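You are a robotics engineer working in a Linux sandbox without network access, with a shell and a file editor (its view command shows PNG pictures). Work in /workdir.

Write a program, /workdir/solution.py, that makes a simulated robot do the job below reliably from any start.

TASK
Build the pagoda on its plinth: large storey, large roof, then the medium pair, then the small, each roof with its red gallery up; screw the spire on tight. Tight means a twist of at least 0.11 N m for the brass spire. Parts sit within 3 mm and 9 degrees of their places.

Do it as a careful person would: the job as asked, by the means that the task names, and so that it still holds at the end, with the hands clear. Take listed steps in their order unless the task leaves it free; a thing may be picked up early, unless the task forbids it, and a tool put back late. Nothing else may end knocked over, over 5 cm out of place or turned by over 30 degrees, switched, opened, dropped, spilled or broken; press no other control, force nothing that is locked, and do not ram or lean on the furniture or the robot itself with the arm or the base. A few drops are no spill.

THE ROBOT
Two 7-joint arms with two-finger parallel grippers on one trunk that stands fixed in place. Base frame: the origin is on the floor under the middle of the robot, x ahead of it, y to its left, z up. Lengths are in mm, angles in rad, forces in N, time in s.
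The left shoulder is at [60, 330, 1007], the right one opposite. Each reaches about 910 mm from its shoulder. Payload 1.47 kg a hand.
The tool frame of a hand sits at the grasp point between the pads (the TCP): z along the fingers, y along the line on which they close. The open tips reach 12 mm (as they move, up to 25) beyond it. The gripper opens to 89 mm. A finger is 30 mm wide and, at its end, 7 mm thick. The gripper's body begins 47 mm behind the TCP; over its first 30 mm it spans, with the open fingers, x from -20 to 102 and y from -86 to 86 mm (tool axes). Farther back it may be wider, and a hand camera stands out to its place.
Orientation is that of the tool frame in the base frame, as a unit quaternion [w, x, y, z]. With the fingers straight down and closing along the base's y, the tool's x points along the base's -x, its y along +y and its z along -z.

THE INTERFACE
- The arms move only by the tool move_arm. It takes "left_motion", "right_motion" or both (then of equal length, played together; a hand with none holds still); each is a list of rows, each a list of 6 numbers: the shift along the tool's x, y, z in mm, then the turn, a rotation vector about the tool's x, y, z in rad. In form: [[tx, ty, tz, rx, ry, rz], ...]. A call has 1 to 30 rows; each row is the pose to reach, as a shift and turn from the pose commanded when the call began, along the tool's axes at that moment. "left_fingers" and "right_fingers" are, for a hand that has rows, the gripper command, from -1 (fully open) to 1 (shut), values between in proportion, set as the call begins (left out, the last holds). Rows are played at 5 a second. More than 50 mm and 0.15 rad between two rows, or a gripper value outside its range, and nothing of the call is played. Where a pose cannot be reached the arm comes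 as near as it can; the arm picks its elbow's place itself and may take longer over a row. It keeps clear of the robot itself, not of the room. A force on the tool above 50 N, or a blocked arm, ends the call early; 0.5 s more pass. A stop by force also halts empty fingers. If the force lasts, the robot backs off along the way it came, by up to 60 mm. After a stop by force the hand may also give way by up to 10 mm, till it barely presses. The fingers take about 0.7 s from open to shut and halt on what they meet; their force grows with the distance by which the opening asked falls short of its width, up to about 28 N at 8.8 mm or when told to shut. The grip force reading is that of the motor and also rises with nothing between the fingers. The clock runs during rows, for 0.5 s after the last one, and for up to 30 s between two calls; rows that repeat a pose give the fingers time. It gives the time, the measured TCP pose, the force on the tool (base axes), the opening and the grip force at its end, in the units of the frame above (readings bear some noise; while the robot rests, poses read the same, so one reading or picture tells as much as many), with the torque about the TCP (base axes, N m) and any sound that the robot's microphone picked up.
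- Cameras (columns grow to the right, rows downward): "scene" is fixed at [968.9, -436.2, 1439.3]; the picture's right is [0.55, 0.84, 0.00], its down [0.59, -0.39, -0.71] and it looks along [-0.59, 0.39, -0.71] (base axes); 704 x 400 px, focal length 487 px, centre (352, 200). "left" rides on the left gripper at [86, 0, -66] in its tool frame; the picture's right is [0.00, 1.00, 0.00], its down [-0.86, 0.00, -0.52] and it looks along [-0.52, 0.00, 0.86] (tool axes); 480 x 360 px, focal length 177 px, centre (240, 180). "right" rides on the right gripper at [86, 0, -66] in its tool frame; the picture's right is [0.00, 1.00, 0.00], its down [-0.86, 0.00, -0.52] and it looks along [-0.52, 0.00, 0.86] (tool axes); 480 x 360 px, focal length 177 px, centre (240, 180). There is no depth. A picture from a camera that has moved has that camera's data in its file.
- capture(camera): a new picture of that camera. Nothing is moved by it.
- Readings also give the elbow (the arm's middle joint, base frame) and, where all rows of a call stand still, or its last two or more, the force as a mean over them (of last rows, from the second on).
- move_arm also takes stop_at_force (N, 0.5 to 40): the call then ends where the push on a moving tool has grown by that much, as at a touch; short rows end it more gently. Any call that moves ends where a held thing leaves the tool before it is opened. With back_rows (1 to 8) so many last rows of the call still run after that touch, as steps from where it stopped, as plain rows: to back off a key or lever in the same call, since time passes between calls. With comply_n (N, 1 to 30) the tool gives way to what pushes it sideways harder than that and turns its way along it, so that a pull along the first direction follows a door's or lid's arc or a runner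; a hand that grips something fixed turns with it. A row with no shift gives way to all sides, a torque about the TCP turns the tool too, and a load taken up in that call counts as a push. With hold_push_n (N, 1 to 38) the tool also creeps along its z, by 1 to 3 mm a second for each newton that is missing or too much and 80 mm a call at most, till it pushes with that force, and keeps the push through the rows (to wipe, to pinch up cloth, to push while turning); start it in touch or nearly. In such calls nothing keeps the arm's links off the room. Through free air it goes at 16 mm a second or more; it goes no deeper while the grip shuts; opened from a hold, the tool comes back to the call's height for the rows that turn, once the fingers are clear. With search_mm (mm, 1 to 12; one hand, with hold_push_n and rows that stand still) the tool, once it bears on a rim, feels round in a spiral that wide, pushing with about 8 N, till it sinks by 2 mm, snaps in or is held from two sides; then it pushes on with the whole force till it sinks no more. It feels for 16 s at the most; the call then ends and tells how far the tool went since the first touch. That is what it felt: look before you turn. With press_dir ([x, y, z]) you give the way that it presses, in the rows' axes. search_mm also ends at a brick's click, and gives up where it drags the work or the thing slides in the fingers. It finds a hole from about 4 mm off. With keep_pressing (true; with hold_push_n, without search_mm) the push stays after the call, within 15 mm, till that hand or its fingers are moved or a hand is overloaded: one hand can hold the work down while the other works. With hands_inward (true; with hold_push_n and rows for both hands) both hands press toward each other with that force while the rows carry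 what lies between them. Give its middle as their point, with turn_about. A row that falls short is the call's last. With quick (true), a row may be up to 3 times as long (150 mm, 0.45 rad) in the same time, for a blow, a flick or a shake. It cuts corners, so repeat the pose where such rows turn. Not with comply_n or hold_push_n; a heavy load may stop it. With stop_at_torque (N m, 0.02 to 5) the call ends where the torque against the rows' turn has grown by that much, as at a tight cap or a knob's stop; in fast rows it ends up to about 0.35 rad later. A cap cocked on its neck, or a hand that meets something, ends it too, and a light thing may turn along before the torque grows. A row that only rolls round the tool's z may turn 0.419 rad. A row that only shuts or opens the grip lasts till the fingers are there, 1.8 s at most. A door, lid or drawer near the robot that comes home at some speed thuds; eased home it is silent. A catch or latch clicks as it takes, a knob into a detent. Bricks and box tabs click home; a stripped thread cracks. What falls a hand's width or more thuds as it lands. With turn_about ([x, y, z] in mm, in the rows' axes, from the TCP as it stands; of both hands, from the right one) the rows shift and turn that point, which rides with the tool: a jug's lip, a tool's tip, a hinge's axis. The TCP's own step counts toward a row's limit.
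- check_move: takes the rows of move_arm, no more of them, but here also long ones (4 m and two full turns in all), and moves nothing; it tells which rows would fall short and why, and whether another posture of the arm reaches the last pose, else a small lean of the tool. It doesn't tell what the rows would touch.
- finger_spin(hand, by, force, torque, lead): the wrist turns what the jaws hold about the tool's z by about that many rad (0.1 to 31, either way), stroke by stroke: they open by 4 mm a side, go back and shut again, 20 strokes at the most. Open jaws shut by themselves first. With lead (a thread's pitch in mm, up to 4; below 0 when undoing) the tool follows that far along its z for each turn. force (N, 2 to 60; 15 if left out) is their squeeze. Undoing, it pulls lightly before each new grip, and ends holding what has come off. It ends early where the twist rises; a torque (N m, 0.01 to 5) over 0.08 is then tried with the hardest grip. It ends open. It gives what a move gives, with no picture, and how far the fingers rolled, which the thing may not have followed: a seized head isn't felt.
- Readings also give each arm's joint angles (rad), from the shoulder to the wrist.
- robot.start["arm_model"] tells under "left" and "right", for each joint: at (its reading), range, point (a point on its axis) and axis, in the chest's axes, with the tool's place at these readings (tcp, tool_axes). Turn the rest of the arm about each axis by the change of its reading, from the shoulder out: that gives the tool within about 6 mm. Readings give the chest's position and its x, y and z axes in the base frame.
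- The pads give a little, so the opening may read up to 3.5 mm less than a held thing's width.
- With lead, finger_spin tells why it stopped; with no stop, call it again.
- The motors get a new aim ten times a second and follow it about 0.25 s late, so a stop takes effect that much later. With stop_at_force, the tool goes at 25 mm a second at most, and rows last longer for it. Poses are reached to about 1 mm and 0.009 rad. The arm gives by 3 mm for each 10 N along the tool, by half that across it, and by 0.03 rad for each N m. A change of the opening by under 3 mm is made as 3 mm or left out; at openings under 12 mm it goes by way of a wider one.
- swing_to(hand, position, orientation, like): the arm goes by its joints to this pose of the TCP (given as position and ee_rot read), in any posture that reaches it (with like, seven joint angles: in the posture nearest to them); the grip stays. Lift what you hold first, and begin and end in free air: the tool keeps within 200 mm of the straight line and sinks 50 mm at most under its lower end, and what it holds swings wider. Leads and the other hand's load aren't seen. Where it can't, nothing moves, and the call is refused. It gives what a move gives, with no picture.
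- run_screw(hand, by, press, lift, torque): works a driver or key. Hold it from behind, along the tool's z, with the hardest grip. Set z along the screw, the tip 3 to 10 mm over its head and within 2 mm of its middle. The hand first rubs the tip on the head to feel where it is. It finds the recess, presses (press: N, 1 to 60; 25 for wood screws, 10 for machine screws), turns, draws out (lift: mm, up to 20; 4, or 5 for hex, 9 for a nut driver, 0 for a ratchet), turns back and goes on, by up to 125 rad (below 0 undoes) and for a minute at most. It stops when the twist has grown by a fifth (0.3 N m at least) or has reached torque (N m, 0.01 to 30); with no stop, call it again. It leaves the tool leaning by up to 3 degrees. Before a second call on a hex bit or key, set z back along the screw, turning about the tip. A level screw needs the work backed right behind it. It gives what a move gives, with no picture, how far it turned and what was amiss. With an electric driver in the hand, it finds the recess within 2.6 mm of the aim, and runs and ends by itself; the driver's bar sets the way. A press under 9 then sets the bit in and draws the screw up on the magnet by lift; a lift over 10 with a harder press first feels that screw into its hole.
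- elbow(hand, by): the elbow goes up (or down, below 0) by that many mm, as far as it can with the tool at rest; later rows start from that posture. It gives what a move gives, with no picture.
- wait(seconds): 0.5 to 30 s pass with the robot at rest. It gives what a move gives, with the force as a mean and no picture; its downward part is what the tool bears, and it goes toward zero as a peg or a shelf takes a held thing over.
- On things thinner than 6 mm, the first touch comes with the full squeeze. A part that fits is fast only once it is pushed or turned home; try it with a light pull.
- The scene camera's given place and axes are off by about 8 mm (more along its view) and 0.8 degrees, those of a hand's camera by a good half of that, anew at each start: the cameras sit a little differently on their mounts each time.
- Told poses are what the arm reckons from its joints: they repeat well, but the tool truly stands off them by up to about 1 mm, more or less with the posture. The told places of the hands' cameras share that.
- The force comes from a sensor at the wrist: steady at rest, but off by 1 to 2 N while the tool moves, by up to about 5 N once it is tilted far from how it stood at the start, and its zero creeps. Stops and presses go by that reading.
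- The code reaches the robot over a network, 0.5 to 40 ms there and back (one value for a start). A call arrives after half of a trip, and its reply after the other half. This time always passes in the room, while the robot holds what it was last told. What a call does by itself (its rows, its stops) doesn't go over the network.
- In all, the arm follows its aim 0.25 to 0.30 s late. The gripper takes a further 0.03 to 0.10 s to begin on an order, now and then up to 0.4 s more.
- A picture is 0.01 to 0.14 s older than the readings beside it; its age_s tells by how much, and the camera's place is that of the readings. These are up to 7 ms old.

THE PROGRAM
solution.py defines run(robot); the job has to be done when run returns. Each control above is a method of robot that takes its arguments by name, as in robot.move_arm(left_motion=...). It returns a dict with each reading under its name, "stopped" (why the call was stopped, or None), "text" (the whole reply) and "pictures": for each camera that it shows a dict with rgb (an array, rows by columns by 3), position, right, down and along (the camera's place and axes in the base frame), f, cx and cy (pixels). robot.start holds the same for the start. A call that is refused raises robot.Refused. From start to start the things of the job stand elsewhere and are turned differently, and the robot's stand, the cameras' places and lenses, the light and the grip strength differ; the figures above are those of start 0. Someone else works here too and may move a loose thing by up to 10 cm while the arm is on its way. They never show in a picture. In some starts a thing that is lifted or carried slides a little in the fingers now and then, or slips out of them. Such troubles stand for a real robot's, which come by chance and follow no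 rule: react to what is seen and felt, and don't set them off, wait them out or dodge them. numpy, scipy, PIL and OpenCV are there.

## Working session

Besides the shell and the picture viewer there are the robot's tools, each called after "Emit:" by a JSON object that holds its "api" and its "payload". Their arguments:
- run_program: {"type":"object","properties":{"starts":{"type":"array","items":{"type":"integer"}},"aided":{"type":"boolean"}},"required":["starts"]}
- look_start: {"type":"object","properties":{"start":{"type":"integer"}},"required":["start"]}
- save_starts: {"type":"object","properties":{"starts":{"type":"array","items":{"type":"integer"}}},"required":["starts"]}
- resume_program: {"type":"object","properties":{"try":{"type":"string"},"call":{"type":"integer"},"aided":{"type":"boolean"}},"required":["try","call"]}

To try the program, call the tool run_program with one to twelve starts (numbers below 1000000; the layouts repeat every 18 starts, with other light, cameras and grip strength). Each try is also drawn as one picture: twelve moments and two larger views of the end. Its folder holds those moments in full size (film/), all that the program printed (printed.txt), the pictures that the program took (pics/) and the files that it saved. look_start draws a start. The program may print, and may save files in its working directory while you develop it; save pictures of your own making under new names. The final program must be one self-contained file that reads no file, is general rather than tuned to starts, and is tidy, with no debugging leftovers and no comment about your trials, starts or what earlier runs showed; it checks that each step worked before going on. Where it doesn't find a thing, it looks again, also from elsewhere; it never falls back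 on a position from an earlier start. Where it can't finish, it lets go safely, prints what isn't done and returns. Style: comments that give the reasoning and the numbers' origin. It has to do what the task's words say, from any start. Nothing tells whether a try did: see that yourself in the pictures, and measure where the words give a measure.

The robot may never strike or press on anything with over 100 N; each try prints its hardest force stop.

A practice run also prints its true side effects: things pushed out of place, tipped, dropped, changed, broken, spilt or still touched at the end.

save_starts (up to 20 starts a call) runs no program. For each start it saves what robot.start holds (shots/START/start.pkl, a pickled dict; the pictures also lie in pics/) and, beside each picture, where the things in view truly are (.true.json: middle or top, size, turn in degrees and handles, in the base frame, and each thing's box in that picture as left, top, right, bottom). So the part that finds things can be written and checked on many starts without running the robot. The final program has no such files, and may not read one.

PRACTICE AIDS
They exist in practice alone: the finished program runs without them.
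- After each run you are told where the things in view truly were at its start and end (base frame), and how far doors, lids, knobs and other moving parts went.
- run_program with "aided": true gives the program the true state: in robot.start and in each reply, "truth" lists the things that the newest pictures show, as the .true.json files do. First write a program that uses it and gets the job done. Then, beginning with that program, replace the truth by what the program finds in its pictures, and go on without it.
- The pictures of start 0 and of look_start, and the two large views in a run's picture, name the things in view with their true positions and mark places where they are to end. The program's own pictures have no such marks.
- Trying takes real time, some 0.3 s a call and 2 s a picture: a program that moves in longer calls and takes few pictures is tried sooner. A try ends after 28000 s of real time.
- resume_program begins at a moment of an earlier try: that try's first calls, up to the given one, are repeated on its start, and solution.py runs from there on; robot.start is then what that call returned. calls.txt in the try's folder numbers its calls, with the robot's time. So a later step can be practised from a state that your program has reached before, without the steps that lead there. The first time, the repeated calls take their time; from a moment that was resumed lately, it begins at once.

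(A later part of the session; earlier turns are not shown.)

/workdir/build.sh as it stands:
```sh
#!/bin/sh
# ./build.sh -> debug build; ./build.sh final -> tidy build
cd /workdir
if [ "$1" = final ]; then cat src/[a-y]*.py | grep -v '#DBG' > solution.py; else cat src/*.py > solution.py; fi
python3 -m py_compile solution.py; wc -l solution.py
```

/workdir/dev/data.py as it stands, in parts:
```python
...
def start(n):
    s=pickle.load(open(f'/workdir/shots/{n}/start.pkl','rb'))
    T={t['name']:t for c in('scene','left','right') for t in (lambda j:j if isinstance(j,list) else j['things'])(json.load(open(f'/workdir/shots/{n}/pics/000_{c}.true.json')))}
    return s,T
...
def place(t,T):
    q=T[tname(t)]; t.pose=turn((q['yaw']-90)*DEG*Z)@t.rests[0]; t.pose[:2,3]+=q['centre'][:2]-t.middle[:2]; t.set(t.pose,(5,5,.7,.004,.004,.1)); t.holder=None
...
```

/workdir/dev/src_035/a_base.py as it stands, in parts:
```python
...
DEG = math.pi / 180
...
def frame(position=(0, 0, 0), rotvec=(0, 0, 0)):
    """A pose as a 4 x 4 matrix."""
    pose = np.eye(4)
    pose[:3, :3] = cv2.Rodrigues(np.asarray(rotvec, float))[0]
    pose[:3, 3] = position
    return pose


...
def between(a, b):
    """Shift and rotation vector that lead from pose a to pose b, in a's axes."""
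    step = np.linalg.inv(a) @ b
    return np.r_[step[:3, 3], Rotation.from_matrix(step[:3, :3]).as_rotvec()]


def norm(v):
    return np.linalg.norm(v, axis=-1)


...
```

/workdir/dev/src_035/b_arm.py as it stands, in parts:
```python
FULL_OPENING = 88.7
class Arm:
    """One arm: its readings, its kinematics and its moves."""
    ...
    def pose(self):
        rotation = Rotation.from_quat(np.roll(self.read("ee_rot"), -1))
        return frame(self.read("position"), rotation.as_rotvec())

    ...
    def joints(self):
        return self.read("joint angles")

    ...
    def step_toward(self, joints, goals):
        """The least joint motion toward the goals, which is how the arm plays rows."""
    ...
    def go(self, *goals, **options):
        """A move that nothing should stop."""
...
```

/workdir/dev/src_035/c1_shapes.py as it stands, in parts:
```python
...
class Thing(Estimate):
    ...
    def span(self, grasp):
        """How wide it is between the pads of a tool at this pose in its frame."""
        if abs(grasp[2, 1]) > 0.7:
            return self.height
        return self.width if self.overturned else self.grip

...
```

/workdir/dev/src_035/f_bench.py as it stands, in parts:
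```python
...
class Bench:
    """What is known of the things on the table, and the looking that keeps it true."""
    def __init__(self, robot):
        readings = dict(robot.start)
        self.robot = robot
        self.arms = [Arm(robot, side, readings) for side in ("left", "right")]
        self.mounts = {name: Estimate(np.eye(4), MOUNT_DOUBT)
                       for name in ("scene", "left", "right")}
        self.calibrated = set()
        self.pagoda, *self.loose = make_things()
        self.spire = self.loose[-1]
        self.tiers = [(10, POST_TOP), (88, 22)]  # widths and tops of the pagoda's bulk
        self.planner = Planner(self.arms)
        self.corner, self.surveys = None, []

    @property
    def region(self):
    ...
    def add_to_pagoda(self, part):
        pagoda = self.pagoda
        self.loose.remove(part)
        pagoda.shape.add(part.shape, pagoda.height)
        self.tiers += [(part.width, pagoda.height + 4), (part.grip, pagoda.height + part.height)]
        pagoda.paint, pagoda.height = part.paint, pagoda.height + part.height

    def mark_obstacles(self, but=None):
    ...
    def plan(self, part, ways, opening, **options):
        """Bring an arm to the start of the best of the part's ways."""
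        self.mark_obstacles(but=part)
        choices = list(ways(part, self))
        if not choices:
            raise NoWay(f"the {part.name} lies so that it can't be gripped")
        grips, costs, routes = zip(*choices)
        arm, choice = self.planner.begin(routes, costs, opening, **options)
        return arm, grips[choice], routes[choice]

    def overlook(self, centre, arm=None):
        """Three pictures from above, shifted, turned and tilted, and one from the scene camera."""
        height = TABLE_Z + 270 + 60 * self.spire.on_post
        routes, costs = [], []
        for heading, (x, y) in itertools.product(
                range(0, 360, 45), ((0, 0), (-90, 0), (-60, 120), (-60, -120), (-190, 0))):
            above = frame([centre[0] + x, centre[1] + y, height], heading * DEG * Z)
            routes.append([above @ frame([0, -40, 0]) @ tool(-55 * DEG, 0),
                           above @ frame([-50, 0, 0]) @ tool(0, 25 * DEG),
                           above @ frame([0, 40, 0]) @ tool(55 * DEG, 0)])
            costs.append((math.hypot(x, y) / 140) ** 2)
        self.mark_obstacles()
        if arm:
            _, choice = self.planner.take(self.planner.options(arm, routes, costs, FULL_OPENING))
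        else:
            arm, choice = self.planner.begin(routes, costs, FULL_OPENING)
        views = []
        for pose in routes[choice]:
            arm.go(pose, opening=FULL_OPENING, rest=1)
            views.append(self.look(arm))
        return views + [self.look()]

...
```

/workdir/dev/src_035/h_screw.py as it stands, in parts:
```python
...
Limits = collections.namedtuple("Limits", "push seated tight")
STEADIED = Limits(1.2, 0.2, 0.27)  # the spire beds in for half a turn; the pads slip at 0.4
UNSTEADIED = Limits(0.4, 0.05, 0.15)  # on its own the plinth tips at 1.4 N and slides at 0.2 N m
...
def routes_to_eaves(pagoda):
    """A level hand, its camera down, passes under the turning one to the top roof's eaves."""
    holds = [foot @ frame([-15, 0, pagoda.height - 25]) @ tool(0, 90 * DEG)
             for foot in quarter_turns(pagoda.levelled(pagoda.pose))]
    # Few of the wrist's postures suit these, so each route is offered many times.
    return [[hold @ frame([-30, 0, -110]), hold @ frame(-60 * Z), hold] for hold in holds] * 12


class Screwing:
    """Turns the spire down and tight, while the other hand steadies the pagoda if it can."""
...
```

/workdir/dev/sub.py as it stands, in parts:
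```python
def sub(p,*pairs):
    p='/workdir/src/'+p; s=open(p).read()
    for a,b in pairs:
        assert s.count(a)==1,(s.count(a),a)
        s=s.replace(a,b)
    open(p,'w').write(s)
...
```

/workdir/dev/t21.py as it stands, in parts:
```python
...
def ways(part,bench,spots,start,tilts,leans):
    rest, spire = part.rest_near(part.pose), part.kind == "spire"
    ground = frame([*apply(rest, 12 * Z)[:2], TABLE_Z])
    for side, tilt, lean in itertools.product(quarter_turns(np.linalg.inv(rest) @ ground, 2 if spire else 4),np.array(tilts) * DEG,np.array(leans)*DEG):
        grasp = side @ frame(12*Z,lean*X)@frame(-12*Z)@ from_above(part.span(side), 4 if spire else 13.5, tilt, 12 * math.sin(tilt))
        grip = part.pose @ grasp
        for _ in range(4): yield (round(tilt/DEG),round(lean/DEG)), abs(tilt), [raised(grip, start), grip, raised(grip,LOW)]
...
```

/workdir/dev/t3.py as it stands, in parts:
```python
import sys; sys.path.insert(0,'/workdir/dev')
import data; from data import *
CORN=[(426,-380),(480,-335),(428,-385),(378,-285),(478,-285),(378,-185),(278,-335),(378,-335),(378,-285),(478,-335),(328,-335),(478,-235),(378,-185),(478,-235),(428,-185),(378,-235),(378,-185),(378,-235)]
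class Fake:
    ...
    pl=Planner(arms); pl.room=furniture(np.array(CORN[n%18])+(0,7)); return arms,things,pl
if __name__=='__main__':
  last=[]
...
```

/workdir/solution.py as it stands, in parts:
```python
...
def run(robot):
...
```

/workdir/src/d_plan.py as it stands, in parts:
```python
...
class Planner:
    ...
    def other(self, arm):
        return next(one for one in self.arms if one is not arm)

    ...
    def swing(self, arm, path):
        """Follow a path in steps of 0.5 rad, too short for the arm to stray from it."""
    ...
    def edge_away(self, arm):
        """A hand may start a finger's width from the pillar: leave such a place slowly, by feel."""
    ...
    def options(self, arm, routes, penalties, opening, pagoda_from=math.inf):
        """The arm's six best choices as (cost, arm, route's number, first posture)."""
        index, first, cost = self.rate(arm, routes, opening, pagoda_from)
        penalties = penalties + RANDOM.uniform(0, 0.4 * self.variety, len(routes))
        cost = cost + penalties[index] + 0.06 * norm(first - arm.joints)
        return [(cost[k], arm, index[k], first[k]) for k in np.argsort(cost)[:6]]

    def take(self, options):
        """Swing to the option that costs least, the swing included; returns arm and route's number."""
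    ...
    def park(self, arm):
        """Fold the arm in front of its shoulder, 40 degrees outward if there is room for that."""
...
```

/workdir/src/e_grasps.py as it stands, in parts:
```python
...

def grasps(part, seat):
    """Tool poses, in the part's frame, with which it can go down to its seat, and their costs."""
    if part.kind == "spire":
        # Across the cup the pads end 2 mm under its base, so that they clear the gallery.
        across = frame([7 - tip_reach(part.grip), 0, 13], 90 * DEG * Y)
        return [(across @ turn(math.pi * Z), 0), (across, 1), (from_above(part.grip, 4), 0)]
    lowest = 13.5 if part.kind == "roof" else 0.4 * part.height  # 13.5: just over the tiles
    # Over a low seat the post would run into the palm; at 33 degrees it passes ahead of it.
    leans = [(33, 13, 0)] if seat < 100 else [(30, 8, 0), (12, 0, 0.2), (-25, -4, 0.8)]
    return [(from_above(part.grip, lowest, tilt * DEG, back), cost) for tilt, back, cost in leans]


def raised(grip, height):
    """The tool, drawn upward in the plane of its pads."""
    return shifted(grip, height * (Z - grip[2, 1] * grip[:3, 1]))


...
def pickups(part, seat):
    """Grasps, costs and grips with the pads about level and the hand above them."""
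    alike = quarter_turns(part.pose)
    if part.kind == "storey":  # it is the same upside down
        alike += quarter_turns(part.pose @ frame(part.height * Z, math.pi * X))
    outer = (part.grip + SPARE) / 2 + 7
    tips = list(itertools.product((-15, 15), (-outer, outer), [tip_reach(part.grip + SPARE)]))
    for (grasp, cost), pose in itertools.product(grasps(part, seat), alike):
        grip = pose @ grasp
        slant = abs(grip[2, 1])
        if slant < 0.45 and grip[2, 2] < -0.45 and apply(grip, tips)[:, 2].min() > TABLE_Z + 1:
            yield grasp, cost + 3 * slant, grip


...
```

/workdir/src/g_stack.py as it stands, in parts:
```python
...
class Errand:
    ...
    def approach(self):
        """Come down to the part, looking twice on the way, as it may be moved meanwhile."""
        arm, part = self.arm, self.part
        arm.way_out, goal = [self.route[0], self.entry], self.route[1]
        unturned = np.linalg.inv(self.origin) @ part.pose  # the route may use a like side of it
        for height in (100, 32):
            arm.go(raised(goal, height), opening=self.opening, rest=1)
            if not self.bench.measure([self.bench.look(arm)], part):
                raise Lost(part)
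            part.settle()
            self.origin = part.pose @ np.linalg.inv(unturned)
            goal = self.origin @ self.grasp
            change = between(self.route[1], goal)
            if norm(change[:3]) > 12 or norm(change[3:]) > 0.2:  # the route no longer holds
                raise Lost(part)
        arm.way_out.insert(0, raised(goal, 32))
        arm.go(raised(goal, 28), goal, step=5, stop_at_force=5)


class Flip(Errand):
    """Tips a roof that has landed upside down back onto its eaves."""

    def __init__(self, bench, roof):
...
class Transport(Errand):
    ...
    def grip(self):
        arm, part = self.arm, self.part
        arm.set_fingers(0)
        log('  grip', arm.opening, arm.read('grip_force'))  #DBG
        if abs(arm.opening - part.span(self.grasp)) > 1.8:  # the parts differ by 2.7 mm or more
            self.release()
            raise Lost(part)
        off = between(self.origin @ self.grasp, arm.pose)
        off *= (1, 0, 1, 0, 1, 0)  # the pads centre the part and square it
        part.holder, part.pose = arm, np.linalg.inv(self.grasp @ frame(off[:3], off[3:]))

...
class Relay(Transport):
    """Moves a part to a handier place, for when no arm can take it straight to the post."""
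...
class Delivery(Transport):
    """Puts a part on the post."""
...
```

```bash
cd /workdir && python3 - <<'EOF'
import sys; sys.path.insert(0,'dev')
from sub import *
sub('f_bench.py',
("        self.corner, self.surveys = None, []\n","        self.corner, self.surveys = None, []\n        self.blocked = []  # grips on the way to which a finger has met something\n"),
("        choices = list(ways(part, self))\n","""        choices = list(ways(part, self))
        for grip in self.blocked:  # leave out those whose fingers would go to the same places
            choices = [(grasp, cost, route) for grasp, cost, route in choices
                       if norm((route[2] - grip)[:3, 3]) > 30
                       or abs(route[2][:3, 1] @ grip[:3, 1]) < math.cos(15 * DEG)]
"""),
("        grips, costs, routes = zip(*choices)","        grasps, costs, routes = zip(*choices)"),
("return arm, grips[choice]","return arm, grasps[choice]"),
("""        for heading, (x, y) in itertools.product(
                range(0, 360, 45), ((0, 0), (-90, 0), (-60, 120), (-60, -120), (-190, 0))):
""","""        offsets = (0, 0), (-90, 0), (-190, 0), (-60, 120), (-60, -120), (-140, 210), (-140, -210)
        for heading, (x, y) in itertools.product(range(0, 360, 45), offsets):
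"""))
sub('e_grasps.py',('def grasps(part, seat)','def grasps_for(part, seat)'),('product(grasps(part, seat)','product(grasps_for(part, seat)'))
sub('g_stack.py',
("        arm.go(raised(goal, 28), goal, step=5, stop_at_force=5)\n","""        try:
            arm.go(raised(goal, 28), goal, step=5, stop_at_force=5)
        except Trouble:
            self.bench.blocked.append(goal)
            raise
"""),
("        if abs(arm.opening - part.span(self.grasp)) > 1.8:  # the parts differ by 2.7 mm or more\n",
"""        # The parts' widths differ by 2.7 mm or more; leaning pads stop early, on its edges.
        if abs(arm.opening - part.span(self.grasp)) > 1.8 + 25 * abs(arm.pose[2, 1]):
"""))
EOF
cat > dev/t22.py <<'EOF'
"""survey moves offline, all saved starts"""
import sys; sys.path.insert(0,'/workdir/dev')
import data; from data import *
from t3 import *
last=[]; data.log=lambda *a: last.append(a)
def move(s,*goals,**k):
    q=s.joints[None]; p=s.pose
    for g in goals:
        w=between(p,g)
        for f in np.linspace(0,1,12)[1:]:
            for _ in range(3): q,e=s.step_toward(q,(p@frame(w[:3]*f,w[3:]*f))[None])
        p=g
    s.swing(q[0])
Arm.move=move; Bench.look=lambda *a: None
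def bench(n):
    s,T=start(n); b=Bench(Fake(s)); b.corner=np.array(CORN[n%18])+(0,7)
    for t in (b.pagoda,*b.loose): place(t,T)
    b.mark_obstacles(); return b
if __name__=='__main__':
  for n in eval(sys.argv[1]):
    b=bench(n); pl=b.planner; out=[]; t0=time.time()
    def do(name,f):
        try: r=f(); out.append('%s %s%.1f+%.1f'%(name,last[-1][1][0],last[-1][3],last[-1][5])); return r
        except Trouble: out.append(name+' NONE    ')
    pl.edge_away(b.arms[1]); out.append('%.1f>%.1f'%(last[-1][2][0],last[-1][2].min()))
    for a in b.arms:
        do('p',lambda: pl.park(pl.other(a))); pl.active=a; do('o',lambda: b.overlook(b.pagoda.middle,a))
    if len(sys.argv)>2:
      for p in list(b.loose):
        e=do('|',lambda: Delivery(b,p))
        if e: e.arm.move(*e.route,e.route[-2])
        if p is b.spire: p.pose=b.pagoda.pose@frame(178*Z); p.on_post=True; e and e.arm.move(e.route[-1]@frame(-70*Z))
        else: b.add_to_pagoda(p)
      e=do('| S',lambda: Screwing(b))
      if e: e.arm.move(*e.route[:3]); R=routes_to_eaves(b.pagoda); do('H',lambda: pl.take(pl.options(e.helper,R,0,FULL_OPENING,1)))
    print('%2d'%n,*out,'%.0fs'%(time.time()-t0),flush=True)
EOF
export OMP_NUM_THREADS=1; (timeout 570 python3 dev/t22.py "range(9)" 1 > /tmp/a.txt 2>&1 &  timeout 570 python3 dev/t22.py "range(9,18)" 1 > /tmp/b.txt 2>&1; wait); cat /tmp/a.txt /tmp/b.txt
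```

```text
 0 0.1>0.1 p r0.1+0.0 o l1.2+0.0 p l0.1+0.0 o r0.3+0.4 | r1.7+0.0 | r0.8+0.0 | r1.4+0.0 | r3.8+0.3 | r2.2+0.1 | r1.6+0.0 | l1.6+0.0 | S r0.9+0.3 H l0.2+0.0 47s
 1 0.0>0.0 p r0.1+0.0 o l2.0+0.0 p l0.1+0.0 o r0.9+0.0 | r1.4+0.0 | r0.8+0.0 | l1.2+0.0 | r1.0+0.4 | r4.1+0.3 | r1.3+0.0 | r2.0+0.0 | S r3.8+0.3 H l0.2+0.1 50s
 2 0.0>0.0 p r0.1+0.0 o l1.2+0.0 p l0.1+0.0 o r0.3+0.0 | r1.7+0.0 | r0.8+0.0 | l0.5+0.0 | r2.0+0.3 | r1.6+0.0 | r2.3+0.0 | r1.6+0.0 | S r0.9+0.3 H l0.3+0.3 50s
 3 0.3>0.0 p r0.1+0.8 o l0.7+0.0 p l0.1+0.0 o r0.7+0.4 | r1.4+0.0 | r0.6+0.0 | r1.0+0.0 | r1.5+0.0 | r2.0+0.0 | r1.4+0.0 | l1.3+0.0 | S l0.9+0.4 H r0.2+0.5 45s
 4 0.0>0.0 p r0.1+0.0 o l1.0+0.0 p l0.1+0.0 o r1.1+0.4 | r1.5+0.2 | r0.9+0.0 | l0.9+0.0 | r3.2+0.5 | r3.9+0.4 | r1.5+0.4 | l1.8+0.0 | S r3.4+0.2 H l0.5+0.0 74s
 5 0.0>0.0 p r0.9+0.3 o l0.3+0.0 p l0.1+0.0 o r1.3+0.5 | r1.5+0.0 | r1.9+0.3 | r2.9+0.0 | r0.9+0.0 | r1.0+0.0 | l0.7+0.0 | l3.4+0.1 | S l0.9+0.3 H r0.4+2.0 66s
 6 0.6>0.1 p r2.5+0.1 o l0.4+0.0 p l0.1+0.0 o r0.3+0.0 | r1.7+0.1 | r1.8+0.0 | r2.2+0.3 | r1.3+0.2 | r1.1+0.0 | r1.4+0.0 | r3.6+0.0 | S r0.9+0.1 H l0.2+0.0 58s
 7 0.2>0.0 p r0.1+0.3 o l0.9+0.0 p l0.1+0.0 o r0.4+0.4 | r1.9+0.0 | r2.1+0.0 | r1.6+0.0 | r2.7+0.0 | r1.7+0.0 | r1.3+0.0 | r1.0+0.0 | S r0.9+0.4 H l0.4+0.0 46s
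 8 0.4>0.0 p r0.1+0.3 o l0.7+0.0 p l0.1+0.0 o r0.3+0.5 | r2.5+0.4 | r1.1+0.2 | r1.6+0.0 | r1.9+0.2 | r2.0+0.3 | r2.3+0.0 | r2.1+0.0 | S r0.9+0.5 H l0.3+0.2 41s
 9 0.7>0.2 p r0.1+0.0 o l2.1+0.0 p l0.1+0.0 o r0.7+0.4 | r1.3+0.0 | r0.9+0.0 | r0.8+0.0 | r3.9+0.2 | r2.5+0.0 | r1.5+0.0 | l1.6+0.0 | S r2.0+0.3 H l2.5+0.0 40s
10 0.7>0.0 p r0.1+1.2 o l0.3+0.0 p l0.1+0.0 o r0.3+0.9 | r1.5+0.2 | r0.8+0.2 | r1.2+0.0 | r1.4+0.0 | r1.0+0.3 | r1.5+0.3 | l0.9+0.0 | S r0.9+0.4 H l0.2+0.0 50s
11 0.0>0.0 p r0.1+0.2 o l0.7+0.0 p l0.1+0.0 o r1.2+0.4 | r1.3+0.0 | l0.8+0.0 | l1.3+0.3 | l1.1+0.0 | r2.8+0.5 | l2.2+0.0 | l1.4+0.0 | S l0.9+0.0 H r1.6+0.4 70s
12 0.0>0.0 p r0.1+0.5 o l0.3+0.0 p l0.2+0.0 o r1.6+1.1 | r1.6+0.0 | l0.7+0.0 | l1.3+0.2 | l0.9+0.0 | l4.1+0.0 | l0.9+0.0 | l2.2+0.0 | S l0.8+0.2 H r0.2+0.9 70s
13 0.0>0.0 p r0.1+0.0 o l0.7+0.0 p l0.1+0.0 o r2.2+0.4 | r2.1+0.0 | r1.5+0.0 | l0.9+0.0 | l1.3+0.0 | r5.1+0.4 | l1.3+0.0 | l1.4+0.4 | S l1.8+0.0 H r0.2+0.5 53s
14 0.0>0.0 p r0.1+0.4 o l0.3+0.0 p l0.1+0.0 o r3.6+0.5 | l1.1+0.0 | l0.5+0.0 | l1.0+0.0 | l0.8+0.0 | l1.1+0.0 | l1.8+0.0 | l1.5+0.0 | S l0.9+0.0 H r1.6+0.5 51s
15 0.3>0.0 p r0.1+0.3 o l0.3+0.0 p l0.1+0.0 o r0.7+0.3 | r1.5+0.0 | r1.3+0.0 | r1.4+0.0 | r1.2+0.2 | l3.0+0.0 | l1.0+0.0 | l1.5+0.0 | S l0.9+0.0 H r2.5+1.1 62s
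16 1.1>0.1 p r0.1+0.6 o l0.3+0.0 p l0.2+0.0 o r1.1+0.3 | r1.2+0.1 | r1.4+0.0 | l0.9+0.0 | l1.2+0.0 | l1.8+0.0 | l2.0+0.0 | l2.9+0.3 | S r1.2+1.3 H l0.4+0.0 45s
17 1.2>0.0 p r0.1+0.3 o l0.4+0.0 p l0.1+0.0 o r0.8+0.5 | r1.8+0.0 | r0.5+0.0 | l1.0+0.0 | l2.0+0.2 | l2.1+0.0 | l1.4+0.0 | l2.4+0.4 | S r0.9+0.9 H l0.3+0.2 50s
```

```bash
cd /workdir && for r in runs/035_*; do echo "== $r"; grep -A0 "tighten\|stroke.*True" $r/log.txt | cut -c1-230 | tail -9; grep -m1 "  grip" $r/log.txt; done
```

```text
== runs/035_start74
369  655   stroke 0.1 [0.03 0.25 0.2  0.06] True
--
375  661   tighten 25.1 [0.   0.3  0.28] 
 36   56   grip 52.1 23.7
== runs/035_start78
369  684   stroke 1.33 [ 0.2   0.56  0.   -0.03] True
--
376  692   tighten 25.2 [0.   0.41 0.37] 
 34   60   grip 52.0 27.8
== runs/035_start79
324  570   stroke 0.92 [ 0.3  -0.54 -0.1  -0.01] True
--
331  576   tighten 25.6 [0.   0.37 0.31] 
 37   59   grip 52.0 28.0
== runs/035_start80
450  653   tighten 24.7 [ 0.    0.26  0.21  0.19  0.18  0.14  0.12  0.12  0.09  0.08  0.03  0.03 -0.01 -0.03  0.04  0.18  0.24  0.23  0.21  0.19  0.17  0.15  0.11  0.09  0.09  0.06  0.04  0.02 -0.04 -0.03  0.09] 
--
486  682   tighten 24.7 [ 0.    0.26  0.21  0.21  0.2   0.17  0.15  0.13  0.09  0.08  0.07  0.01  0.   -0.01 -0.02  0.15  0.29  0.24  0.19  0.21  0.17  0.16  0.14  0.13  0.1   0.1   0.07  0.03  0.02 -0.02 -0.05] 
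--
523  711   tighten 24.7 [ 0.    0.27  0.21  0.21  0.16  0.15  0.15  0.13  0.11  0.08  0.07  0.04  0.02 -0.02  0.03  0.19  0.24  0.26  0.22  0.19  0.17  0.15  0.12  0.1   0.09  0.07  0.06  0.02 -0.   -0.02  0.04] 
--
560  740   tighten 24.7 [ 0.    0.24  0.2   0.19  0.18  0.15  0.12  0.13  0.1   0.05  0.05  0.02  0.02 -0.03  0.07  0.24  0.27  0.22  0.2   0.18  0.17  0.15  0.12  0.12  0.1   0.06  0.04  0.02 -0.02 -0.03  0.09] 
--
582  758   tighten 24.7 [ 0.    0.27  0.23  0.22  0.18  0.18  0.15  0.12  0.1   0.09  0.07  0.04  0.02 -0.02 -0.04  0.17  0.27] 
 34   57   grip 52.0 19.6
== runs/035_start81
374  674   stroke 0.96 [-0.59 -0.65 -0.5  -0.05] True
--
380  680   tighten 25.6 [0.   0.34 0.32] 
 35   55   grip 52.0 27.7
== runs/035_start83
 34   56   grip 52.0 27.6
== runs/035_start84
356  625   stroke 0.7 [-0.92 -0.85 -0.1   0.06] True
--
377  643   tighten 25.3 [ 0.    0.28  0.22  0.22  0.19  0.16  0.15  0.11  0.11  0.08  0.05  0.02 -0.01 -0.04 -0.03  0.17  0.3 ] 
 37   58   grip 52.0 22.9
== runs/035_start86
== runs/035_start87
325  569   stroke 0.83 [-0.69 -0.28  0.2  -0.02] True
--
331  575   tighten 25.1 [0.   0.37 0.37] 
 35   57   grip 52.1 27.9
== runs/035_start88
314  541   stroke 0.45 [ 0.1  -0.56  0.1   0.03] True
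--
335  558   tighten 25.2 [ 0.    0.26  0.22  0.14  0.19  0.16  0.1   0.11  0.09  0.04  0.03  0.01 -0.04 -0.03  0.15  0.32  0.3 ] 
 37   61   grip 52.0 22.7
== runs/035_start89
324  560   stroke 0.78 [ 0.36  0.2  -0.    0.08] True
--
330  566   tighten 25.1 [0.   0.39 0.42] 
 39   59   grip 52.1 27.6
== runs/035_start96
312  545   stroke 0.52 [-0.12 -0.02 -0.2   0.03] True
--
332  561   tighten 25.2 [ 0.    0.29  0.22  0.23  0.2   0.19  0.16  0.13  0.12  0.08  0.07  0.06  0.02 -0.02  0.03  0.19  0.31] 
 52   90   grip 52.0 22.1
```

```bash
cd /workdir && for r in runs/035_start{80,74,89,96}; do echo "== $r"; grep "tighten\|stroke" $r/log.txt | cut -c1-200 | tail -n +12 | head -12; done
```

```text
== runs/035_start80
275  476   stroke 2.95 [ 0.89 -0.15  0.1  -0.01] False
280  485   stroke 2.01 [ 0.85  0.13 -0.2   0.02] False
284  493   stroke 3.58 [ 0.13 -0.57 -0.2  -0.03] False
289  503   stroke 2.01 [ 0.57  0.28  0.1  -0.01] False
293  510   stroke 3.57 [ 0.06 -0.64 -0.2   0.03] False
298  520   stroke 2.0 [ 0.21  0.63 -0.41  0.03] False
302  530   stroke 3.58 [ 0.28 -0.57 -0.1   0.13] False
307  540   stroke 1.06 [ 0.68 -0.04 -0.1   0.03] True
341  566   tighten 24.7 [ 0.    0.24  0.22  0.19  0.16  0.16  0.14  0.11  0.09  0.07  0.05  0.03 -0.01 -0.02  0.11  0.24  0.26  0.24  0.22  0.19  0.17  0.15  0.13  0.1   0.09  0.06  0.03  0.03 -0.02 -
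376  594   tighten 24.7 [ 0.    0.25  0.23  0.21  0.2   0.15  0.16  0.1   0.08  0.11  0.08  0.05  0.03 -0.01 -0.04  0.1   0.27  0.24  0.23  0.19  0.18  0.17  0.15  0.13  0.11  0.08  0.06  0.04  0.01 -
413  624   tighten 24.7 [ 0.    0.27  0.21  0.18  0.2   0.17  0.15  0.13  0.11  0.08  0.07  0.04 -0.01 -0.02 -0.01  0.14  0.27  0.26  0.2   0.2   0.19  0.15  0.15  0.12  0.11  0.07  0.06  0.04  0.02 -
450  653   tighten 24.7 [ 0.    0.26  0.21  0.19  0.18  0.14  0.12  0.12  0.09  0.08  0.03  0.03 -0.01 -0.03  0.04  0.18  0.24  0.23  0.21  0.19  0.17  0.15  0.11  0.09  0.09  0.06  0.04  0.02 -0.04 -
== runs/035_start74
337  596   stroke 2.95 [ 0.8   0.28 -0.1  -0.01] False
342  605   stroke 2.01 [0.08 0.27 0.1  0.03] False
346  612   stroke 3.58 [ 0.36 -0.03 -0.2  -0.02] False
351  622   stroke 1.39 [-0.32  0.26  0.1  -0.01] False
355  630   stroke 2.95 [0.47 0.77 0.1  0.  ] False
360  640   stroke 2.01 [ 1.7   1.27 -0.11  0.1 ] False
364  647   stroke 3.58 [ 0.63 -0.11  0.    0.12] False
369  655   stroke 0.1 [0.03 0.25 0.2  0.06] True
375  661   tighten 25.1 [0.   0.3  0.28] 
== runs/035_start89
291  499   stroke 3.51 [-0.48 -0.25  0.4   0.02] False
297  509   stroke 1.96 [ 0.72 -0.24 -0.   -0.02] False
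301  516   stroke 3.53 [-0.98 -0.19  0.   -0.01] False
306  526   stroke 1.96 [ 0.88 -0.66  0.2   0.02] False
310  533   stroke 3.53 [-1.39 -0.35 -0.4   0.05] False
315  542   stroke 1.96 [-0.22 -1.29  0.19  0.  ] False
319  552   stroke 3.53 [-0.79  0.17  0.4   0.1 ] False
324  560   stroke 0.78 [ 0.36  0.2  -0.    0.08] True
330  566   tighten 25.1 [0.   0.39 0.42] 
== runs/035_start96
280  488   stroke 3.48 [ 1.21  0.81 -0.2  -0.01] False
285  497   stroke 1.91 [-1.14  0.97  0.1  -0.03] False
289  504   stroke 3.48 [ 0.61  1.19  0.2  -0.01] False
294  514   stroke 1.91 [-1.23  0.26 -0.2  -0.01] False
298  521   stroke 3.48 [ 0.99  0.86 -0.2  -0.03] False
303  530   stroke 1.91 [-0.72  1.01  0.2   0.05] False
307  538   stroke 3.48 [0.79 1.55 0.2  0.11] False
312  545   stroke 0.52 [-0.12 -0.02 -0.2   0.03] True
332  561   tighten 25.2 [ 0.    0.29  0.22  0.23  0.2   0.19  0.16  0.13  0.12  0.08  0.07  0.06  0.02 -0.02  0.03  0.19  0.31] 
```

```bash
cd /workdir && python3 - <<'EOF'
import sys; sys.path.insert(0,'dev')
from sub import *
sub('h_screw.py',("STEADIED = Limits(1.2, 0.2, 0.27)  # the spire beds in for half a turn; the pads slip at 0.4",
"STEADIED = Limits(1.2, 0.18, 0.2)  # the spire beds in at 0.13; a weak grip slips at 0.25"))
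EOF
python3 dev/resume.py 035_start83:last; cat dev/inj1.py
```

```text
2051 solution.py
035_start83 77
_run2 = run
def run(robot):
    g = np.random.default_rng(int(abs(robot.start['left_position'][0]) * 10))
    for t in make_things()[1:]: INJECT[t.name] = ['mid' if t.kind == 'spire' else g.choice(['tip', 'tip', 'mid'])]
    Screwing.run = lambda s: None
    _run2(robot)
```

Emit:
{"api": "resume_program", "payload": {"try": "035_start83", "call": 100, "aided": true}}

```text
start 83: the program ran to its end; ended at 754 s after 332 calls; force stops 0; side effects: none; picture: runs/039_start83/film.png
truly, at the start (base frame, mm): pagoda plinth middle [640.0, 62.0, 853.0], turned 84.0 degrees; large pagoda storey middle [567.0, -54.0, 776.0], turned -7.0 degrees; large pagoda roof middle [608.0, 185.0, 772.0], turned 100.0 degrees; medium pagoda storey middle [538.0, 296.0, 774.0], turned -6.0 degrees; medium pagoda roof middle [659.0, -61.0, 772.0], turned -102.0 degrees; small pagoda storey middle [533.0, -143.0, 772.0], turned -154.0 degrees; small pagoda roof middle [529.0, 47.0, 772.0], turned -30.0 degrees; brass spire middle [504.0, 210.0, 769.0], turned 174.0 degrees
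truly, at the end (base frame, mm): pagoda plinth middle [640.0, 62.0, 853.0], turned 83.0 degrees; large pagoda roof middle [640.0, 61.0, 825.0], turned 84.0 degrees; medium pagoda roof middle [639.0, 62.0, 876.0], turned -95.0 degrees; small pagoda roof middle [640.0, 62.0, 924.0], turned -6.0 degrees; brass spire middle [640.0, 62.0, 971.0], turned 155.0 degrees
truly, parts that move: right bench drawer slides from 0 (shut) to 320 (open) mm: 0 at the start, 0 to 0 on the way, 0 at the end; disc player open catch slides from 0 (shut) to 6 (open) mm: -0 at the start, -0 to -0 on the way, -0 at the end; disc player play key slides from 0 (shut) to 2 (open) mm: -0 at the start, -0 to -0 on the way, -0 at the end; disc player skip key slides from 0 (shut) to 2 (open) mm: -0 at the start, -0 to -0 on the way, -0 at the end; disc player lid turns from 0 (shut) to 100 (open) degrees: 0.1 at the start, 0.1 to 0.1 on the way, 0.1 at the end; eject key slides from 0 (shut) to 8 (open) mm: -0 at the start, -0 to -0 on the way, -0 at the end; radio rewind key slides from 0 (shut) to 2 (open) mm: -0 at the start, -0 to -0 on the way, -0 at the end; radio volume dial turns from 0 (shut) to 270 (open) degrees: 0 at the start, 0 to 0 on the way, 0 at the end
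 82  174 TROUBLE the medium storey is not where it should be
 97  201 RELAY
118  246 TROUBLE the medium storey is not where it should be
The spire has taken a twist of 0.25 N m.
The pagoda is built and its spire is tight.
calls 409 t 754.1 cpu 98 real 966
```

```bash
cd /workdir && sed -n 1,50p runs/039_start83/log.txt | cut -c1-230
```

```text
 78    0 medium storey
 78    0   state 78
 78    0   plan left 91 1.17 [ 0.49  0.16 -0.75  1.84  0.65  1.46  1.03] 0.0
 82  174   poor medium storey [np.float64(0.01)]
 82  174 TROUBLE the medium storey is not where it should be
 84  178   plan left 43 0.75 [ 1.34  0.24 -0.91  1.67  0.19  1.33  1.01] 0.0
 93  188   saw plinth [0.69 0.68 0.7  0.65] res [0.29 0.28 0.28 0.29] moved [-0.4  0.3  0.4] [-0.1  0.1 -0.2]
 93  188   on post? medium storey 0.53/0.9 [-4.  3. -7.] n 0.29/0.4 [ -3.  -4. -20.] n 0.45/1.0 [-11.   4.  -1.] n 0.20/1.0 [12. -1. 21.] n
 93  188   find medium storey [1.46 0.5 ](array([711., 136.]), np.float64(1.0)) medium roof [2.3  0.34](array([658., -61.]), np.float64(1.0)) small storey [1.83 0.66](array([ 533., -144.]), np.float64(1.0)) small roof [2.56 0.93](
 93  188   plan left 4 0.23 [ 0.28 -1.01 -0.53  2.34 -0.45  1.73  1.65] 0.0
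 97  201 RELAY
 98  201   spots [[582.0, 177.0], [651.0, 189.0], [579.0, 249.0]]
 98  201   plan left 895 0.37 [ 0.12  0.43  0.29  1.39 -0.12  1.34  1.16] 0.0
103  219   saw medium storey [0.87] res [0.12] moved [ 0.7  0.6 -0.2] [-0.  0.  0.]
105  220   saw medium storey [0.83] res [0.15] moved [-0.  -0.1 -0.3] [-0.   0.1  0. ]
107  224   grip 43.9 27.7
113  238   plan left 91 1.05 [-0.13  0.6   0.31  1.16  0.29  1.74  0.95] 0.0
116  244   saw medium storey [0.88] res [0.13] moved [-0.4  0.5 -0.6] [-0.   0.1 -0.3] err [-0.3  0.4 -0.6]
118  246   poor medium storey [np.float64(0.05)]
118  246 TROUBLE the medium storey is not where it should be
120  250   plan left 36 0.94 [ 0.21  0.15  0.29  1.69 -0.04  1.31  0.34] 0.0
129  259   saw plinth [0.77 0.76 0.75 0.64] res [0.22 0.21 0.19 0.34] moved [-0.1  0.2  0.1] [-0.1  0.2 -0.1] err [-0.2 -0.5 -0.4]
129  259   on post? medium storey 0.71/0.8 [-2.  1. -5.] Y 0.40/1.0 [ 1. 11. -8.] n 0.54/0.9 [-4.  2. -5.] n 0.19/0.9 [ 5. -0.  6.] Y
129  259   find medium storey [1.26 0.5 ](array([616., 257.]), np.float64(1.0)) medium roof [2.36 0.32](array([658., -61.]), np.float64(1.0)) small storey [1.78 0.64](array([ 533., -144.]), np.float64(1.0)) small roof [2.61 1.  ](
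129  259   plan left 67 1.11 [-0.2   0.71  0.23  0.98  0.29  1.84  0.9 ] 0.0
133  273   saw medium storey [0.87] res [0.13] moved [ 0.  -0.2 -0.5] [-0.   0.  -0.1] err [-0.8 -0.7 -0.5]
135  275   saw medium storey [0.83] res [0.14] moved [ 0.2  0.  -0.5] [-0.   0.   0.3] err [-0.6 -0.7 -0.5]
137  278   grip 43.9 27.9
143  286   saw medium storey [0.81] res [0.2] moved [ 0.2 -0.1 -0. ] [-0.  -0.2  0.1] err [-0.1  0.1  0.1]
143  286   saw medium storey [0.81] res [0.23] moved [ 0.2 -0.1 -0. ] [-0.  -0.1  0.1] err [-0.1  0.1  0. ]
143  286   saw plinth [0.8  0.76] res [0.16 0.23] moved [-0.1 -0.2 -0.1] [-0.   0.2  0.3] err [-0.3 -0.9 -0.6]
146  294    lower 157 -> 156.5 [-0.5 -0.4 -0.2]
147  297    lower 82 -> 82.1 [-0.1 -0.2 -0.3]
148  300    lower 74 -> 77.1 [-0.5 -0.1  0.6]
152  304   on post? medium storey 0.85/0.9 [0. 1. 0.] Y 0.70/0.9 [ 1. -0.  1.] Y
152  304 medium roof
152  304   state 152
152  304   plan left 72 0.95 [ 0.78  0.38 -0.15  1.61 -0.25  0.69 -2.55] 0.0
157  317   saw medium roof [0.8] res [0.12] moved [ 0.1 -1.  -0.3] [ 0.  -0.1  0.3] err [-0.4 -0.6 -0.8]
159  318   saw medium roof [0.85] res [0.15] moved [-0.2  0.1 -0.2] [-0.  -0.1 -0. ] err [-0.6 -0.5 -0.7]
161  322   grip 40.0 27.6
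167  329   saw medium roof [0.83] res [0.12] moved [ 4.4 -0.3  2.8] [-0.   7.7 -0.1] err [-0.2 -1.  -0.3]
167  329   SLID medium roof [-2.62 -0.25 -5.12 -0.04  7.48  0.07]
167  329   saw plinth [0.7  0.75] res [0.3  0.26] moved [ 0.7 -0.6 -0.5] [-0.2  0.1 -0.3] err [ 0.3 -1.2 -1. ]
170  337    lower 157 -> 167.2 [-0.4 -0.4 -0.1]
172  340    lower 157 -> 158.0 [-0.2 -0.7  0.8]
173  342    lower 110 -> 109.0 [ 0.3 -0.6 -0.1]
174  345    lower 102 -> 105.4 [ 0.6 -0.2  1.3]
178  348   on post? medium roof 0.79/0.9 [-0. -0.  0.] Y 0.75/0.9 [-1.  0.  1.] Y
178  348 small storey
```

```bash
cd /workdir && cat > dev/inj2.py <<'EOF'
_ways, _attempt, DONE = ways_to_spots, attempt, set()
def ways_to_spots(part, bench, spots):
    for w in _ways(part, bench, spots):
        if part in DONE or abs(w[2][2][2, 1]) > 0.2: yield w
def attempt(errand, bench, part):
    if part not in DONE:
        try: r = Relay(bench, part)
        finally: DONE.add(part)
        r.run()
    _attempt(errand, bench, part)
Screwing.run = lambda s: None
EOF
./build.sh; cat dev/inj2.py >> solution.py
```

```text
2051 solution.py
```

Emit:
{"api": "run_program", "payload": {"starts": [78,86,1,16], "aided": true}}

```text
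start 78: the program ran to its end; ended at 724 s after 370 calls; force stops 0; side effects: none; picture: runs/040_start78/film.png
truly, at the start (base frame, mm): pagoda plinth middle [470.0, -55.0, 853.0], turned -90.0 degrees; large pagoda storey middle [428.0, -153.0, 776.0], turned 1.0 degrees; large pagoda roof middle [467.0, 96.0, 772.0], turned -106.0 degrees; medium pagoda storey middle [350.0, 144.0, 774.0], turned -72.0 degrees; medium pagoda roof middle [481.0, -259.0, 772.0], turned -61.0 degrees; small pagoda storey middle [340.0, 50.0, 772.0], turned -86.0 degrees; small pagoda roof middle [343.0, -83.0, 772.0], turned 7.0 degrees; brass spire middle [290.0, 179.0, 768.0], turned -106.0 degrees; new paperback middle [608.0, 42.0, 782.0], turned -97.0 degrees; paperback book middle [605.0, 40.0, 768.0], turned -84.0 degrees; recipe card middle [595.0, 210.0, 761.0], turned -86.0 degrees; cassette middle [590.0, -260.0, 764.0], turned -82.0 degrees; cassette middle [595.0, -130.0, 764.0], turned -100.0 degrees; recipe card middle [695.0, 225.0, 761.0], turned -93.0 degrees; rubber stamp middle [750.0, 110.0, 799.0], turned -90.0 degrees; right bench drawer middle [489.0, 35.0, 645.0], slid to 0.0 (shut 0.0, open 320.0)
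truly, at the end (base frame, mm): pagoda plinth middle [470.0, -56.0, 853.0], turned -89.0 degrees; large pagoda storey middle [469.0, -56.0, 798.0], turned -88.0 degrees; large pagoda roof middle [469.0, -55.0, 825.0], turned -178.0 degrees; medium pagoda storey middle [470.0, -55.0, 851.0], turned -88.0 degrees; medium pagoda roof middle [470.0, -56.0, 876.0], turned -2.0 degrees; small pagoda storey middle [469.0, -56.0, 900.0], turned -87.0 degrees; small pagoda roof middle [470.0, -56.0, 924.0], turned 93.0 degrees; brass spire middle [470.0, -56.0, 975.0], turned 39.0 degrees; cassette middle [590.0, -260.0, 764.0], turned -82.0 degrees; eject key middle [622.0, -484.0, 905.0], slid to -0.0 (shut 0.0, open 8.0); radio rewind key middle [648.0, -492.0, 970.0], slid to -0.0 (shut 0.0, open 2.0); cassette middle [595.0, -130.0, 764.0], turned -100.0 degrees
truly, parts that move: right bench drawer slides from 0 (shut) to 320 (open) mm: 0 at the start, 0 to 0 on the way, 0 at the end; disc player play key slides from 0 (shut) to 2 (open) mm: -0 at the start, -0 to -0 on the way, -0 at the end; disc player skip key slides from 0 (shut) to 2 (open) mm: -0 at the start, -0 to -0 on the way, -0 at the end; disc player open catch slides from 0 (shut) to 6 (open) mm: -0 at the start, -0 to -0 on the way, -0 at the end; eject key slides from 0 (shut) to 8 (open) mm: -0 at the start, -0 to -0 on the way, -0 at the end; radio rewind key slides from 0 (shut) to 2 (open) mm: -0 at the start, -0 to -0 on the way, -0 at the end; disc player lid turns from 0 (shut) to 100 (open) degrees: 0.1 at the start, 0.1 to 0.1 on the way, 0.1 at the end; radio play key slides from 0 (shut) to 2 (open) mm: -0 at the start, -0 to -0 on the way, -0 at the end
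 78  151 TROUBLE the large roof is not where it should be
 99  187 TROUBLE a move was stopped in row 6 (right hand): the held thing left the tool; the commanded pose is
184  351 TROUBLE the medium roof is not where it should be
201  384 TROUBLE the medium roof is not where it should be
252  484 ASTRAY [ 1.66  0.04 -0.68  1.88 -0.1   1.41 -0.57] [ 1.33  0.03 -0.34  1.88 -0.11  1.41 -0.56]
283  546 TROUBLE the small roof is not where it should be
324  626 TROUBLE a move was stopped in row 7 (right hand): the force on the tool changed by as much as was ask
The pagoda is built and its spire is tight.
calls 370 t 724.0 cpu 213 real 795

start 86: the program ran to its end; ended at 700 s after 351 calls; force stops 0; side effects: none; picture: runs/040_start86/film.png
truly, at the start (base frame, mm): pagoda plinth middle [623.0, 217.0, 853.0], turned -90.0 degrees; large pagoda storey middle [501.0, 182.0, 776.0], turned 2.0 degrees; large pagoda roof middle [614.0, 376.0, 772.0], turned 173.0 degrees; medium pagoda storey middle [526.0, 261.0, 774.0], turned 145.0 degrees; medium pagoda roof middle [617.0, -38.0, 772.0], turned -114.0 degrees; small pagoda storey middle [569.0, 109.0, 772.0], turned 18.0 degrees; small pagoda roof middle [577.0, -143.0, 772.0], turned -86.0 degrees; brass spire middle [444.0, 306.0, 769.0], turned -32.0 degrees; cassette middle [740.0, -110.0, 764.0], turned -82.0 degrees; cassette middle [745.0, 20.0, 764.0], turned -100.0 degrees; eject key middle [771.0, -334.0, 905.0], slid to -0.0 (shut 0.0, open 8.0); radio volume dial middle [808.0, -335.0, 1027.0], turned to 0.0 degrees (shut 0.0, open 270.0); radio rewind key middle [798.0, -342.0, 970.0], slid to -0.0 (shut 0.0, open 2.0)
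truly, at the end (base frame, mm): pagoda plinth middle [621.0, 216.0, 853.0], turned -88.0 degrees; large pagoda storey middle [621.0, 216.0, 798.0], turned -87.0 degrees; large pagoda roof middle [621.0, 216.0, 825.0], turned -177.0 degrees; medium pagoda storey middle [621.0, 216.0, 851.0], turned 2.0 degrees; medium pagoda roof middle [621.0, 216.0, 876.0], turned -88.0 degrees; small pagoda storey middle [621.0, 216.0, 900.0], turned 1.0 degrees; small pagoda roof middle [621.0, 216.0, 924.0], turned -88.0 degrees; brass spire middle [621.0, 216.0, 975.0], turned 115.0 degrees
truly, parts that move: eject key slides from 0 (shut) to 8 (open) mm: -0 at the start, -0 to -0 on the way, -0 at the end; radio volume dial turns from 0 (shut) to 270 (open) degrees: 0 at the start, 0 to 0 on the way, 0 at the end; radio rewind key slides from 0 (shut) to 2 (open) mm: -0 at the start, -0 to -0 on the way, -0 at the end; disc player play key slides from 0 (shut) to 2 (open) mm: -0 at the start, -0 to -0 on the way, -0 at the end; disc player open catch slides from 0 (shut) to 6 (open) mm: -0 at the start, -0 to -0 on the way, -0 at the end; disc player skip key slides from 0 (shut) to 2 (open) mm: -0 at the start, -0 to -0 on the way, -0 at the end; right bench drawer slides from 0 (shut) to 320 (open) mm: 0 at the start, 0 to 0 on the way, 0 at the end; radio play key slides from 0 (shut) to 2 (open) mm: -0 at the start, -0 to -0 on the way, -0 at the end
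 84  172 TROUBLE the large roof is not where it should be
166  333 TROUBLE the medium roof is not where it should be
251  507 TROUBLE the small roof is not where it should be
The pagoda is built and its spire is tight.
calls 351 t 699.7 cpu 199 real 755

start 1: the program ran to its end; ended at 639 s after 335 calls; force stops 1, the hardest at 50 N; side effects: none; picture: runs/040_start1/film.png
truly, at the start (base frame, mm): pagoda plinth middle [682.0, -41.0, 853.0], turned -89.0 degrees; large pagoda storey middle [566.0, -204.0, 776.0], turned -93.0 degrees; large pagoda roof middle [671.0, 123.0, 772.0], turned -109.0 degrees; medium pagoda storey middle [654.0, 226.0, 774.0], turned 91.0 degrees; medium pagoda roof middle [668.0, -186.0, 772.0], turned -96.0 degrees; small pagoda storey middle [551.0, -277.0, 772.0], turned 83.0 degrees; small pagoda roof middle [560.0, -53.0, 772.0], turned -118.0 degrees; brass spire middle [551.0, 53.0, 769.0], turned 117.0 degrees
truly, at the end (base frame, mm): pagoda plinth middle [682.0, -41.0, 853.0], turned -90.0 degrees; large pagoda roof middle [682.0, -41.0, 825.0], turned -90.0 degrees; medium pagoda storey middle [682.0, -41.0, 851.0], turned 2.0 degrees; medium pagoda roof middle [682.0, -41.0, 876.0], turned -88.0 degrees; small pagoda roof middle [682.0, -41.0, 924.0], turned -89.0 degrees; brass spire middle [682.0, -41.0, 975.0], turned 68.0 degrees
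truly, parts that move: right bench drawer slides from 0 (shut) to 320 (open) mm: 0 at the start, 0 to 0 on the way, 0 at the end; eject key slides from 0 (shut) to 8 (open) mm: -0 at the start, -0 to -0 on the way, -0 at the end; disc player open catch slides from 0 (shut) to 6 (open) mm: -0 at the start, -0 to -0 on the way, -0 at the end; disc player play key slides from 0 (shut) to 2 (open) mm: -0 at the start, -0 to -0 on the way, -0 at the end; disc player skip key slides from 0 (shut) to 2 (open) mm: -0 at the start, -0 to -0 on the way, -0 at the end; radio play key slides from 0 (shut) to 2 (open) mm: -0 at the start, -0 to -0 on the way, -0 at the end; disc player lid turns from 0 (shut) to 100 (open) degrees: 0.1 at the start, 0.1 to 0.1 on the way, 0.1 at the end
 77  144 TROUBLE the large roof is not where it should be
163  301 TROUBLE the medium roof is not where it should be
252  484 TROUBLE the small roof is not where it should be
293  564 TROUBLE a move was stopped in row 7 (right hand): the force on the tool changed by as much as was ask
The pagoda is built and its spire is tight.
calls 335 t 639.4 cpu 175 real 689

start 16: the program ran to its end; ended at 720 s after 370 calls; force stops 1, the hardest at 50 N; side effects: none; picture: runs/040_start16/film.png
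truly, at the start (base frame, mm): pagoda plinth middle [559.0, 119.0, 853.0], turned -85.0 degrees; large pagoda storey middle [445.0, -2.0, 776.0], turned 31.0 degrees; large pagoda roof middle [517.0, 237.0, 772.0], turned -2.0 degrees; medium pagoda storey middle [586.0, 402.0, 774.0], turned -164.0 degrees; medium pagoda roof middle [535.0, -107.0, 772.0], turned -81.0 degrees; small pagoda storey middle [438.0, -128.0, 772.0], turned -90.0 degrees; small pagoda roof middle [448.0, 107.0, 772.0], turned -41.0 degrees; brass spire middle [592.0, -1.0, 769.0], turned -176.0 degrees; cassette middle [690.0, -110.0, 764.0], turned -82.0 degrees; cassette middle [695.0, 20.0, 764.0], turned -100.0 degrees; eject key middle [721.0, -334.0, 905.0], slid to -0.0 (shut 0.0, open 8.0); radio volume dial middle [758.0, -335.0, 1027.0], turned to 0.0 degrees (shut 0.0, open 270.0); radio rewind key middle [748.0, -342.0, 970.0], slid to -0.0 (shut 0.0, open 2.0); cassette middle [780.0, -105.0, 764.0], turned -95.0 degrees; radio play key middle [790.0, -342.0, 970.0], slid to -0.0 (shut 0.0, open 2.0); radio tuning dial middle [822.0, -335.0, 1027.0], turned to 0.0 degrees (shut 0.0, open 280.0)
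truly, at the end (base frame, mm): pagoda plinth middle [559.0, 119.0, 853.0], turned -84.0 degrees; large pagoda storey middle [560.0, 118.0, 798.0], turned 7.0 degrees; large pagoda roof middle [559.0, 119.0, 825.0], turned 7.0 degrees; medium pagoda storey middle [559.0, 118.0, 851.0], turned -172.0 degrees; medium pagoda roof middle [559.0, 119.0, 876.0], turned -81.0 degrees; small pagoda storey middle [559.0, 119.0, 900.0], turned -83.0 degrees; small pagoda roof middle [559.0, 118.0, 924.0], turned -173.0 degrees; brass spire middle [559.0, 119.0, 975.0], turned -13.0 degrees; fabric mist bottle middle [610.0, -404.0, 1191.0], turned -100.0 degrees; spray head middle [608.0, -413.0, 1214.0], turned -100.0 degrees; boxed cassette middle [676.0, -452.0, 1179.0], turned 180.0 degrees
truly, parts that move: eject key slides from 0 (shut) to 8 (open) mm: -0 at the start, -0 to -0 on the way, -0 at the end; radio volume dial turns from 0 (shut) to 270 (open) degrees: 0 at the start, 0 to 0 on the way, 0 at the end; radio rewind key slides from 0 (shut) to 2 (open) mm: -0 at the start, -0 to -0 on the way, -0 at the end; radio play key slides from 0 (shut) to 2 (open) mm: -0 at the start, -0 to -0 on the way, -0 at the end; radio tuning dial turns from 0 (shut) to 280 (open) degrees: 0 at the start, 0 to 0 on the way, 0 at the end; disc player play key slides from 0 (shut) to 2 (open) mm: -0 at the start, -0 to -0 on the way, -0 at the end; disc player skip key slides from 0 (shut) to 2 (open) mm: -0 at the start, -0 to -0 on the way, -0 at the end; disc player open catch slides from 0 (shut) to 6 (open) mm: -0 at the start, -0 to -0 on the way, -0 at the end
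 82  151 TROUBLE the large roof is not where it should be
136  272 TROUBLE a move was stopped in row 10 (left hand): the held thing left the tool; the commanded pose is
178  359 TROUBLE a move was stopped in row 7 (left hand): the force on the tool changed by as much as was aske
269  547 TROUBLE the small roof is not where it should be
271  551 ASTRAY [ 1.04  0.04 -0.43  1.94 -0.12  1.23  0.62] [ 0.65  0.04 -0.04  1.94 -0.14  1.24  0.64]
322  636 TROUBLE a move was stopped in row 7 (left hand): the force on the tool changed by as much as was aske
The pagoda is built and its spire is tight.
calls 370 t 719.6 cpu 203 real 791
```

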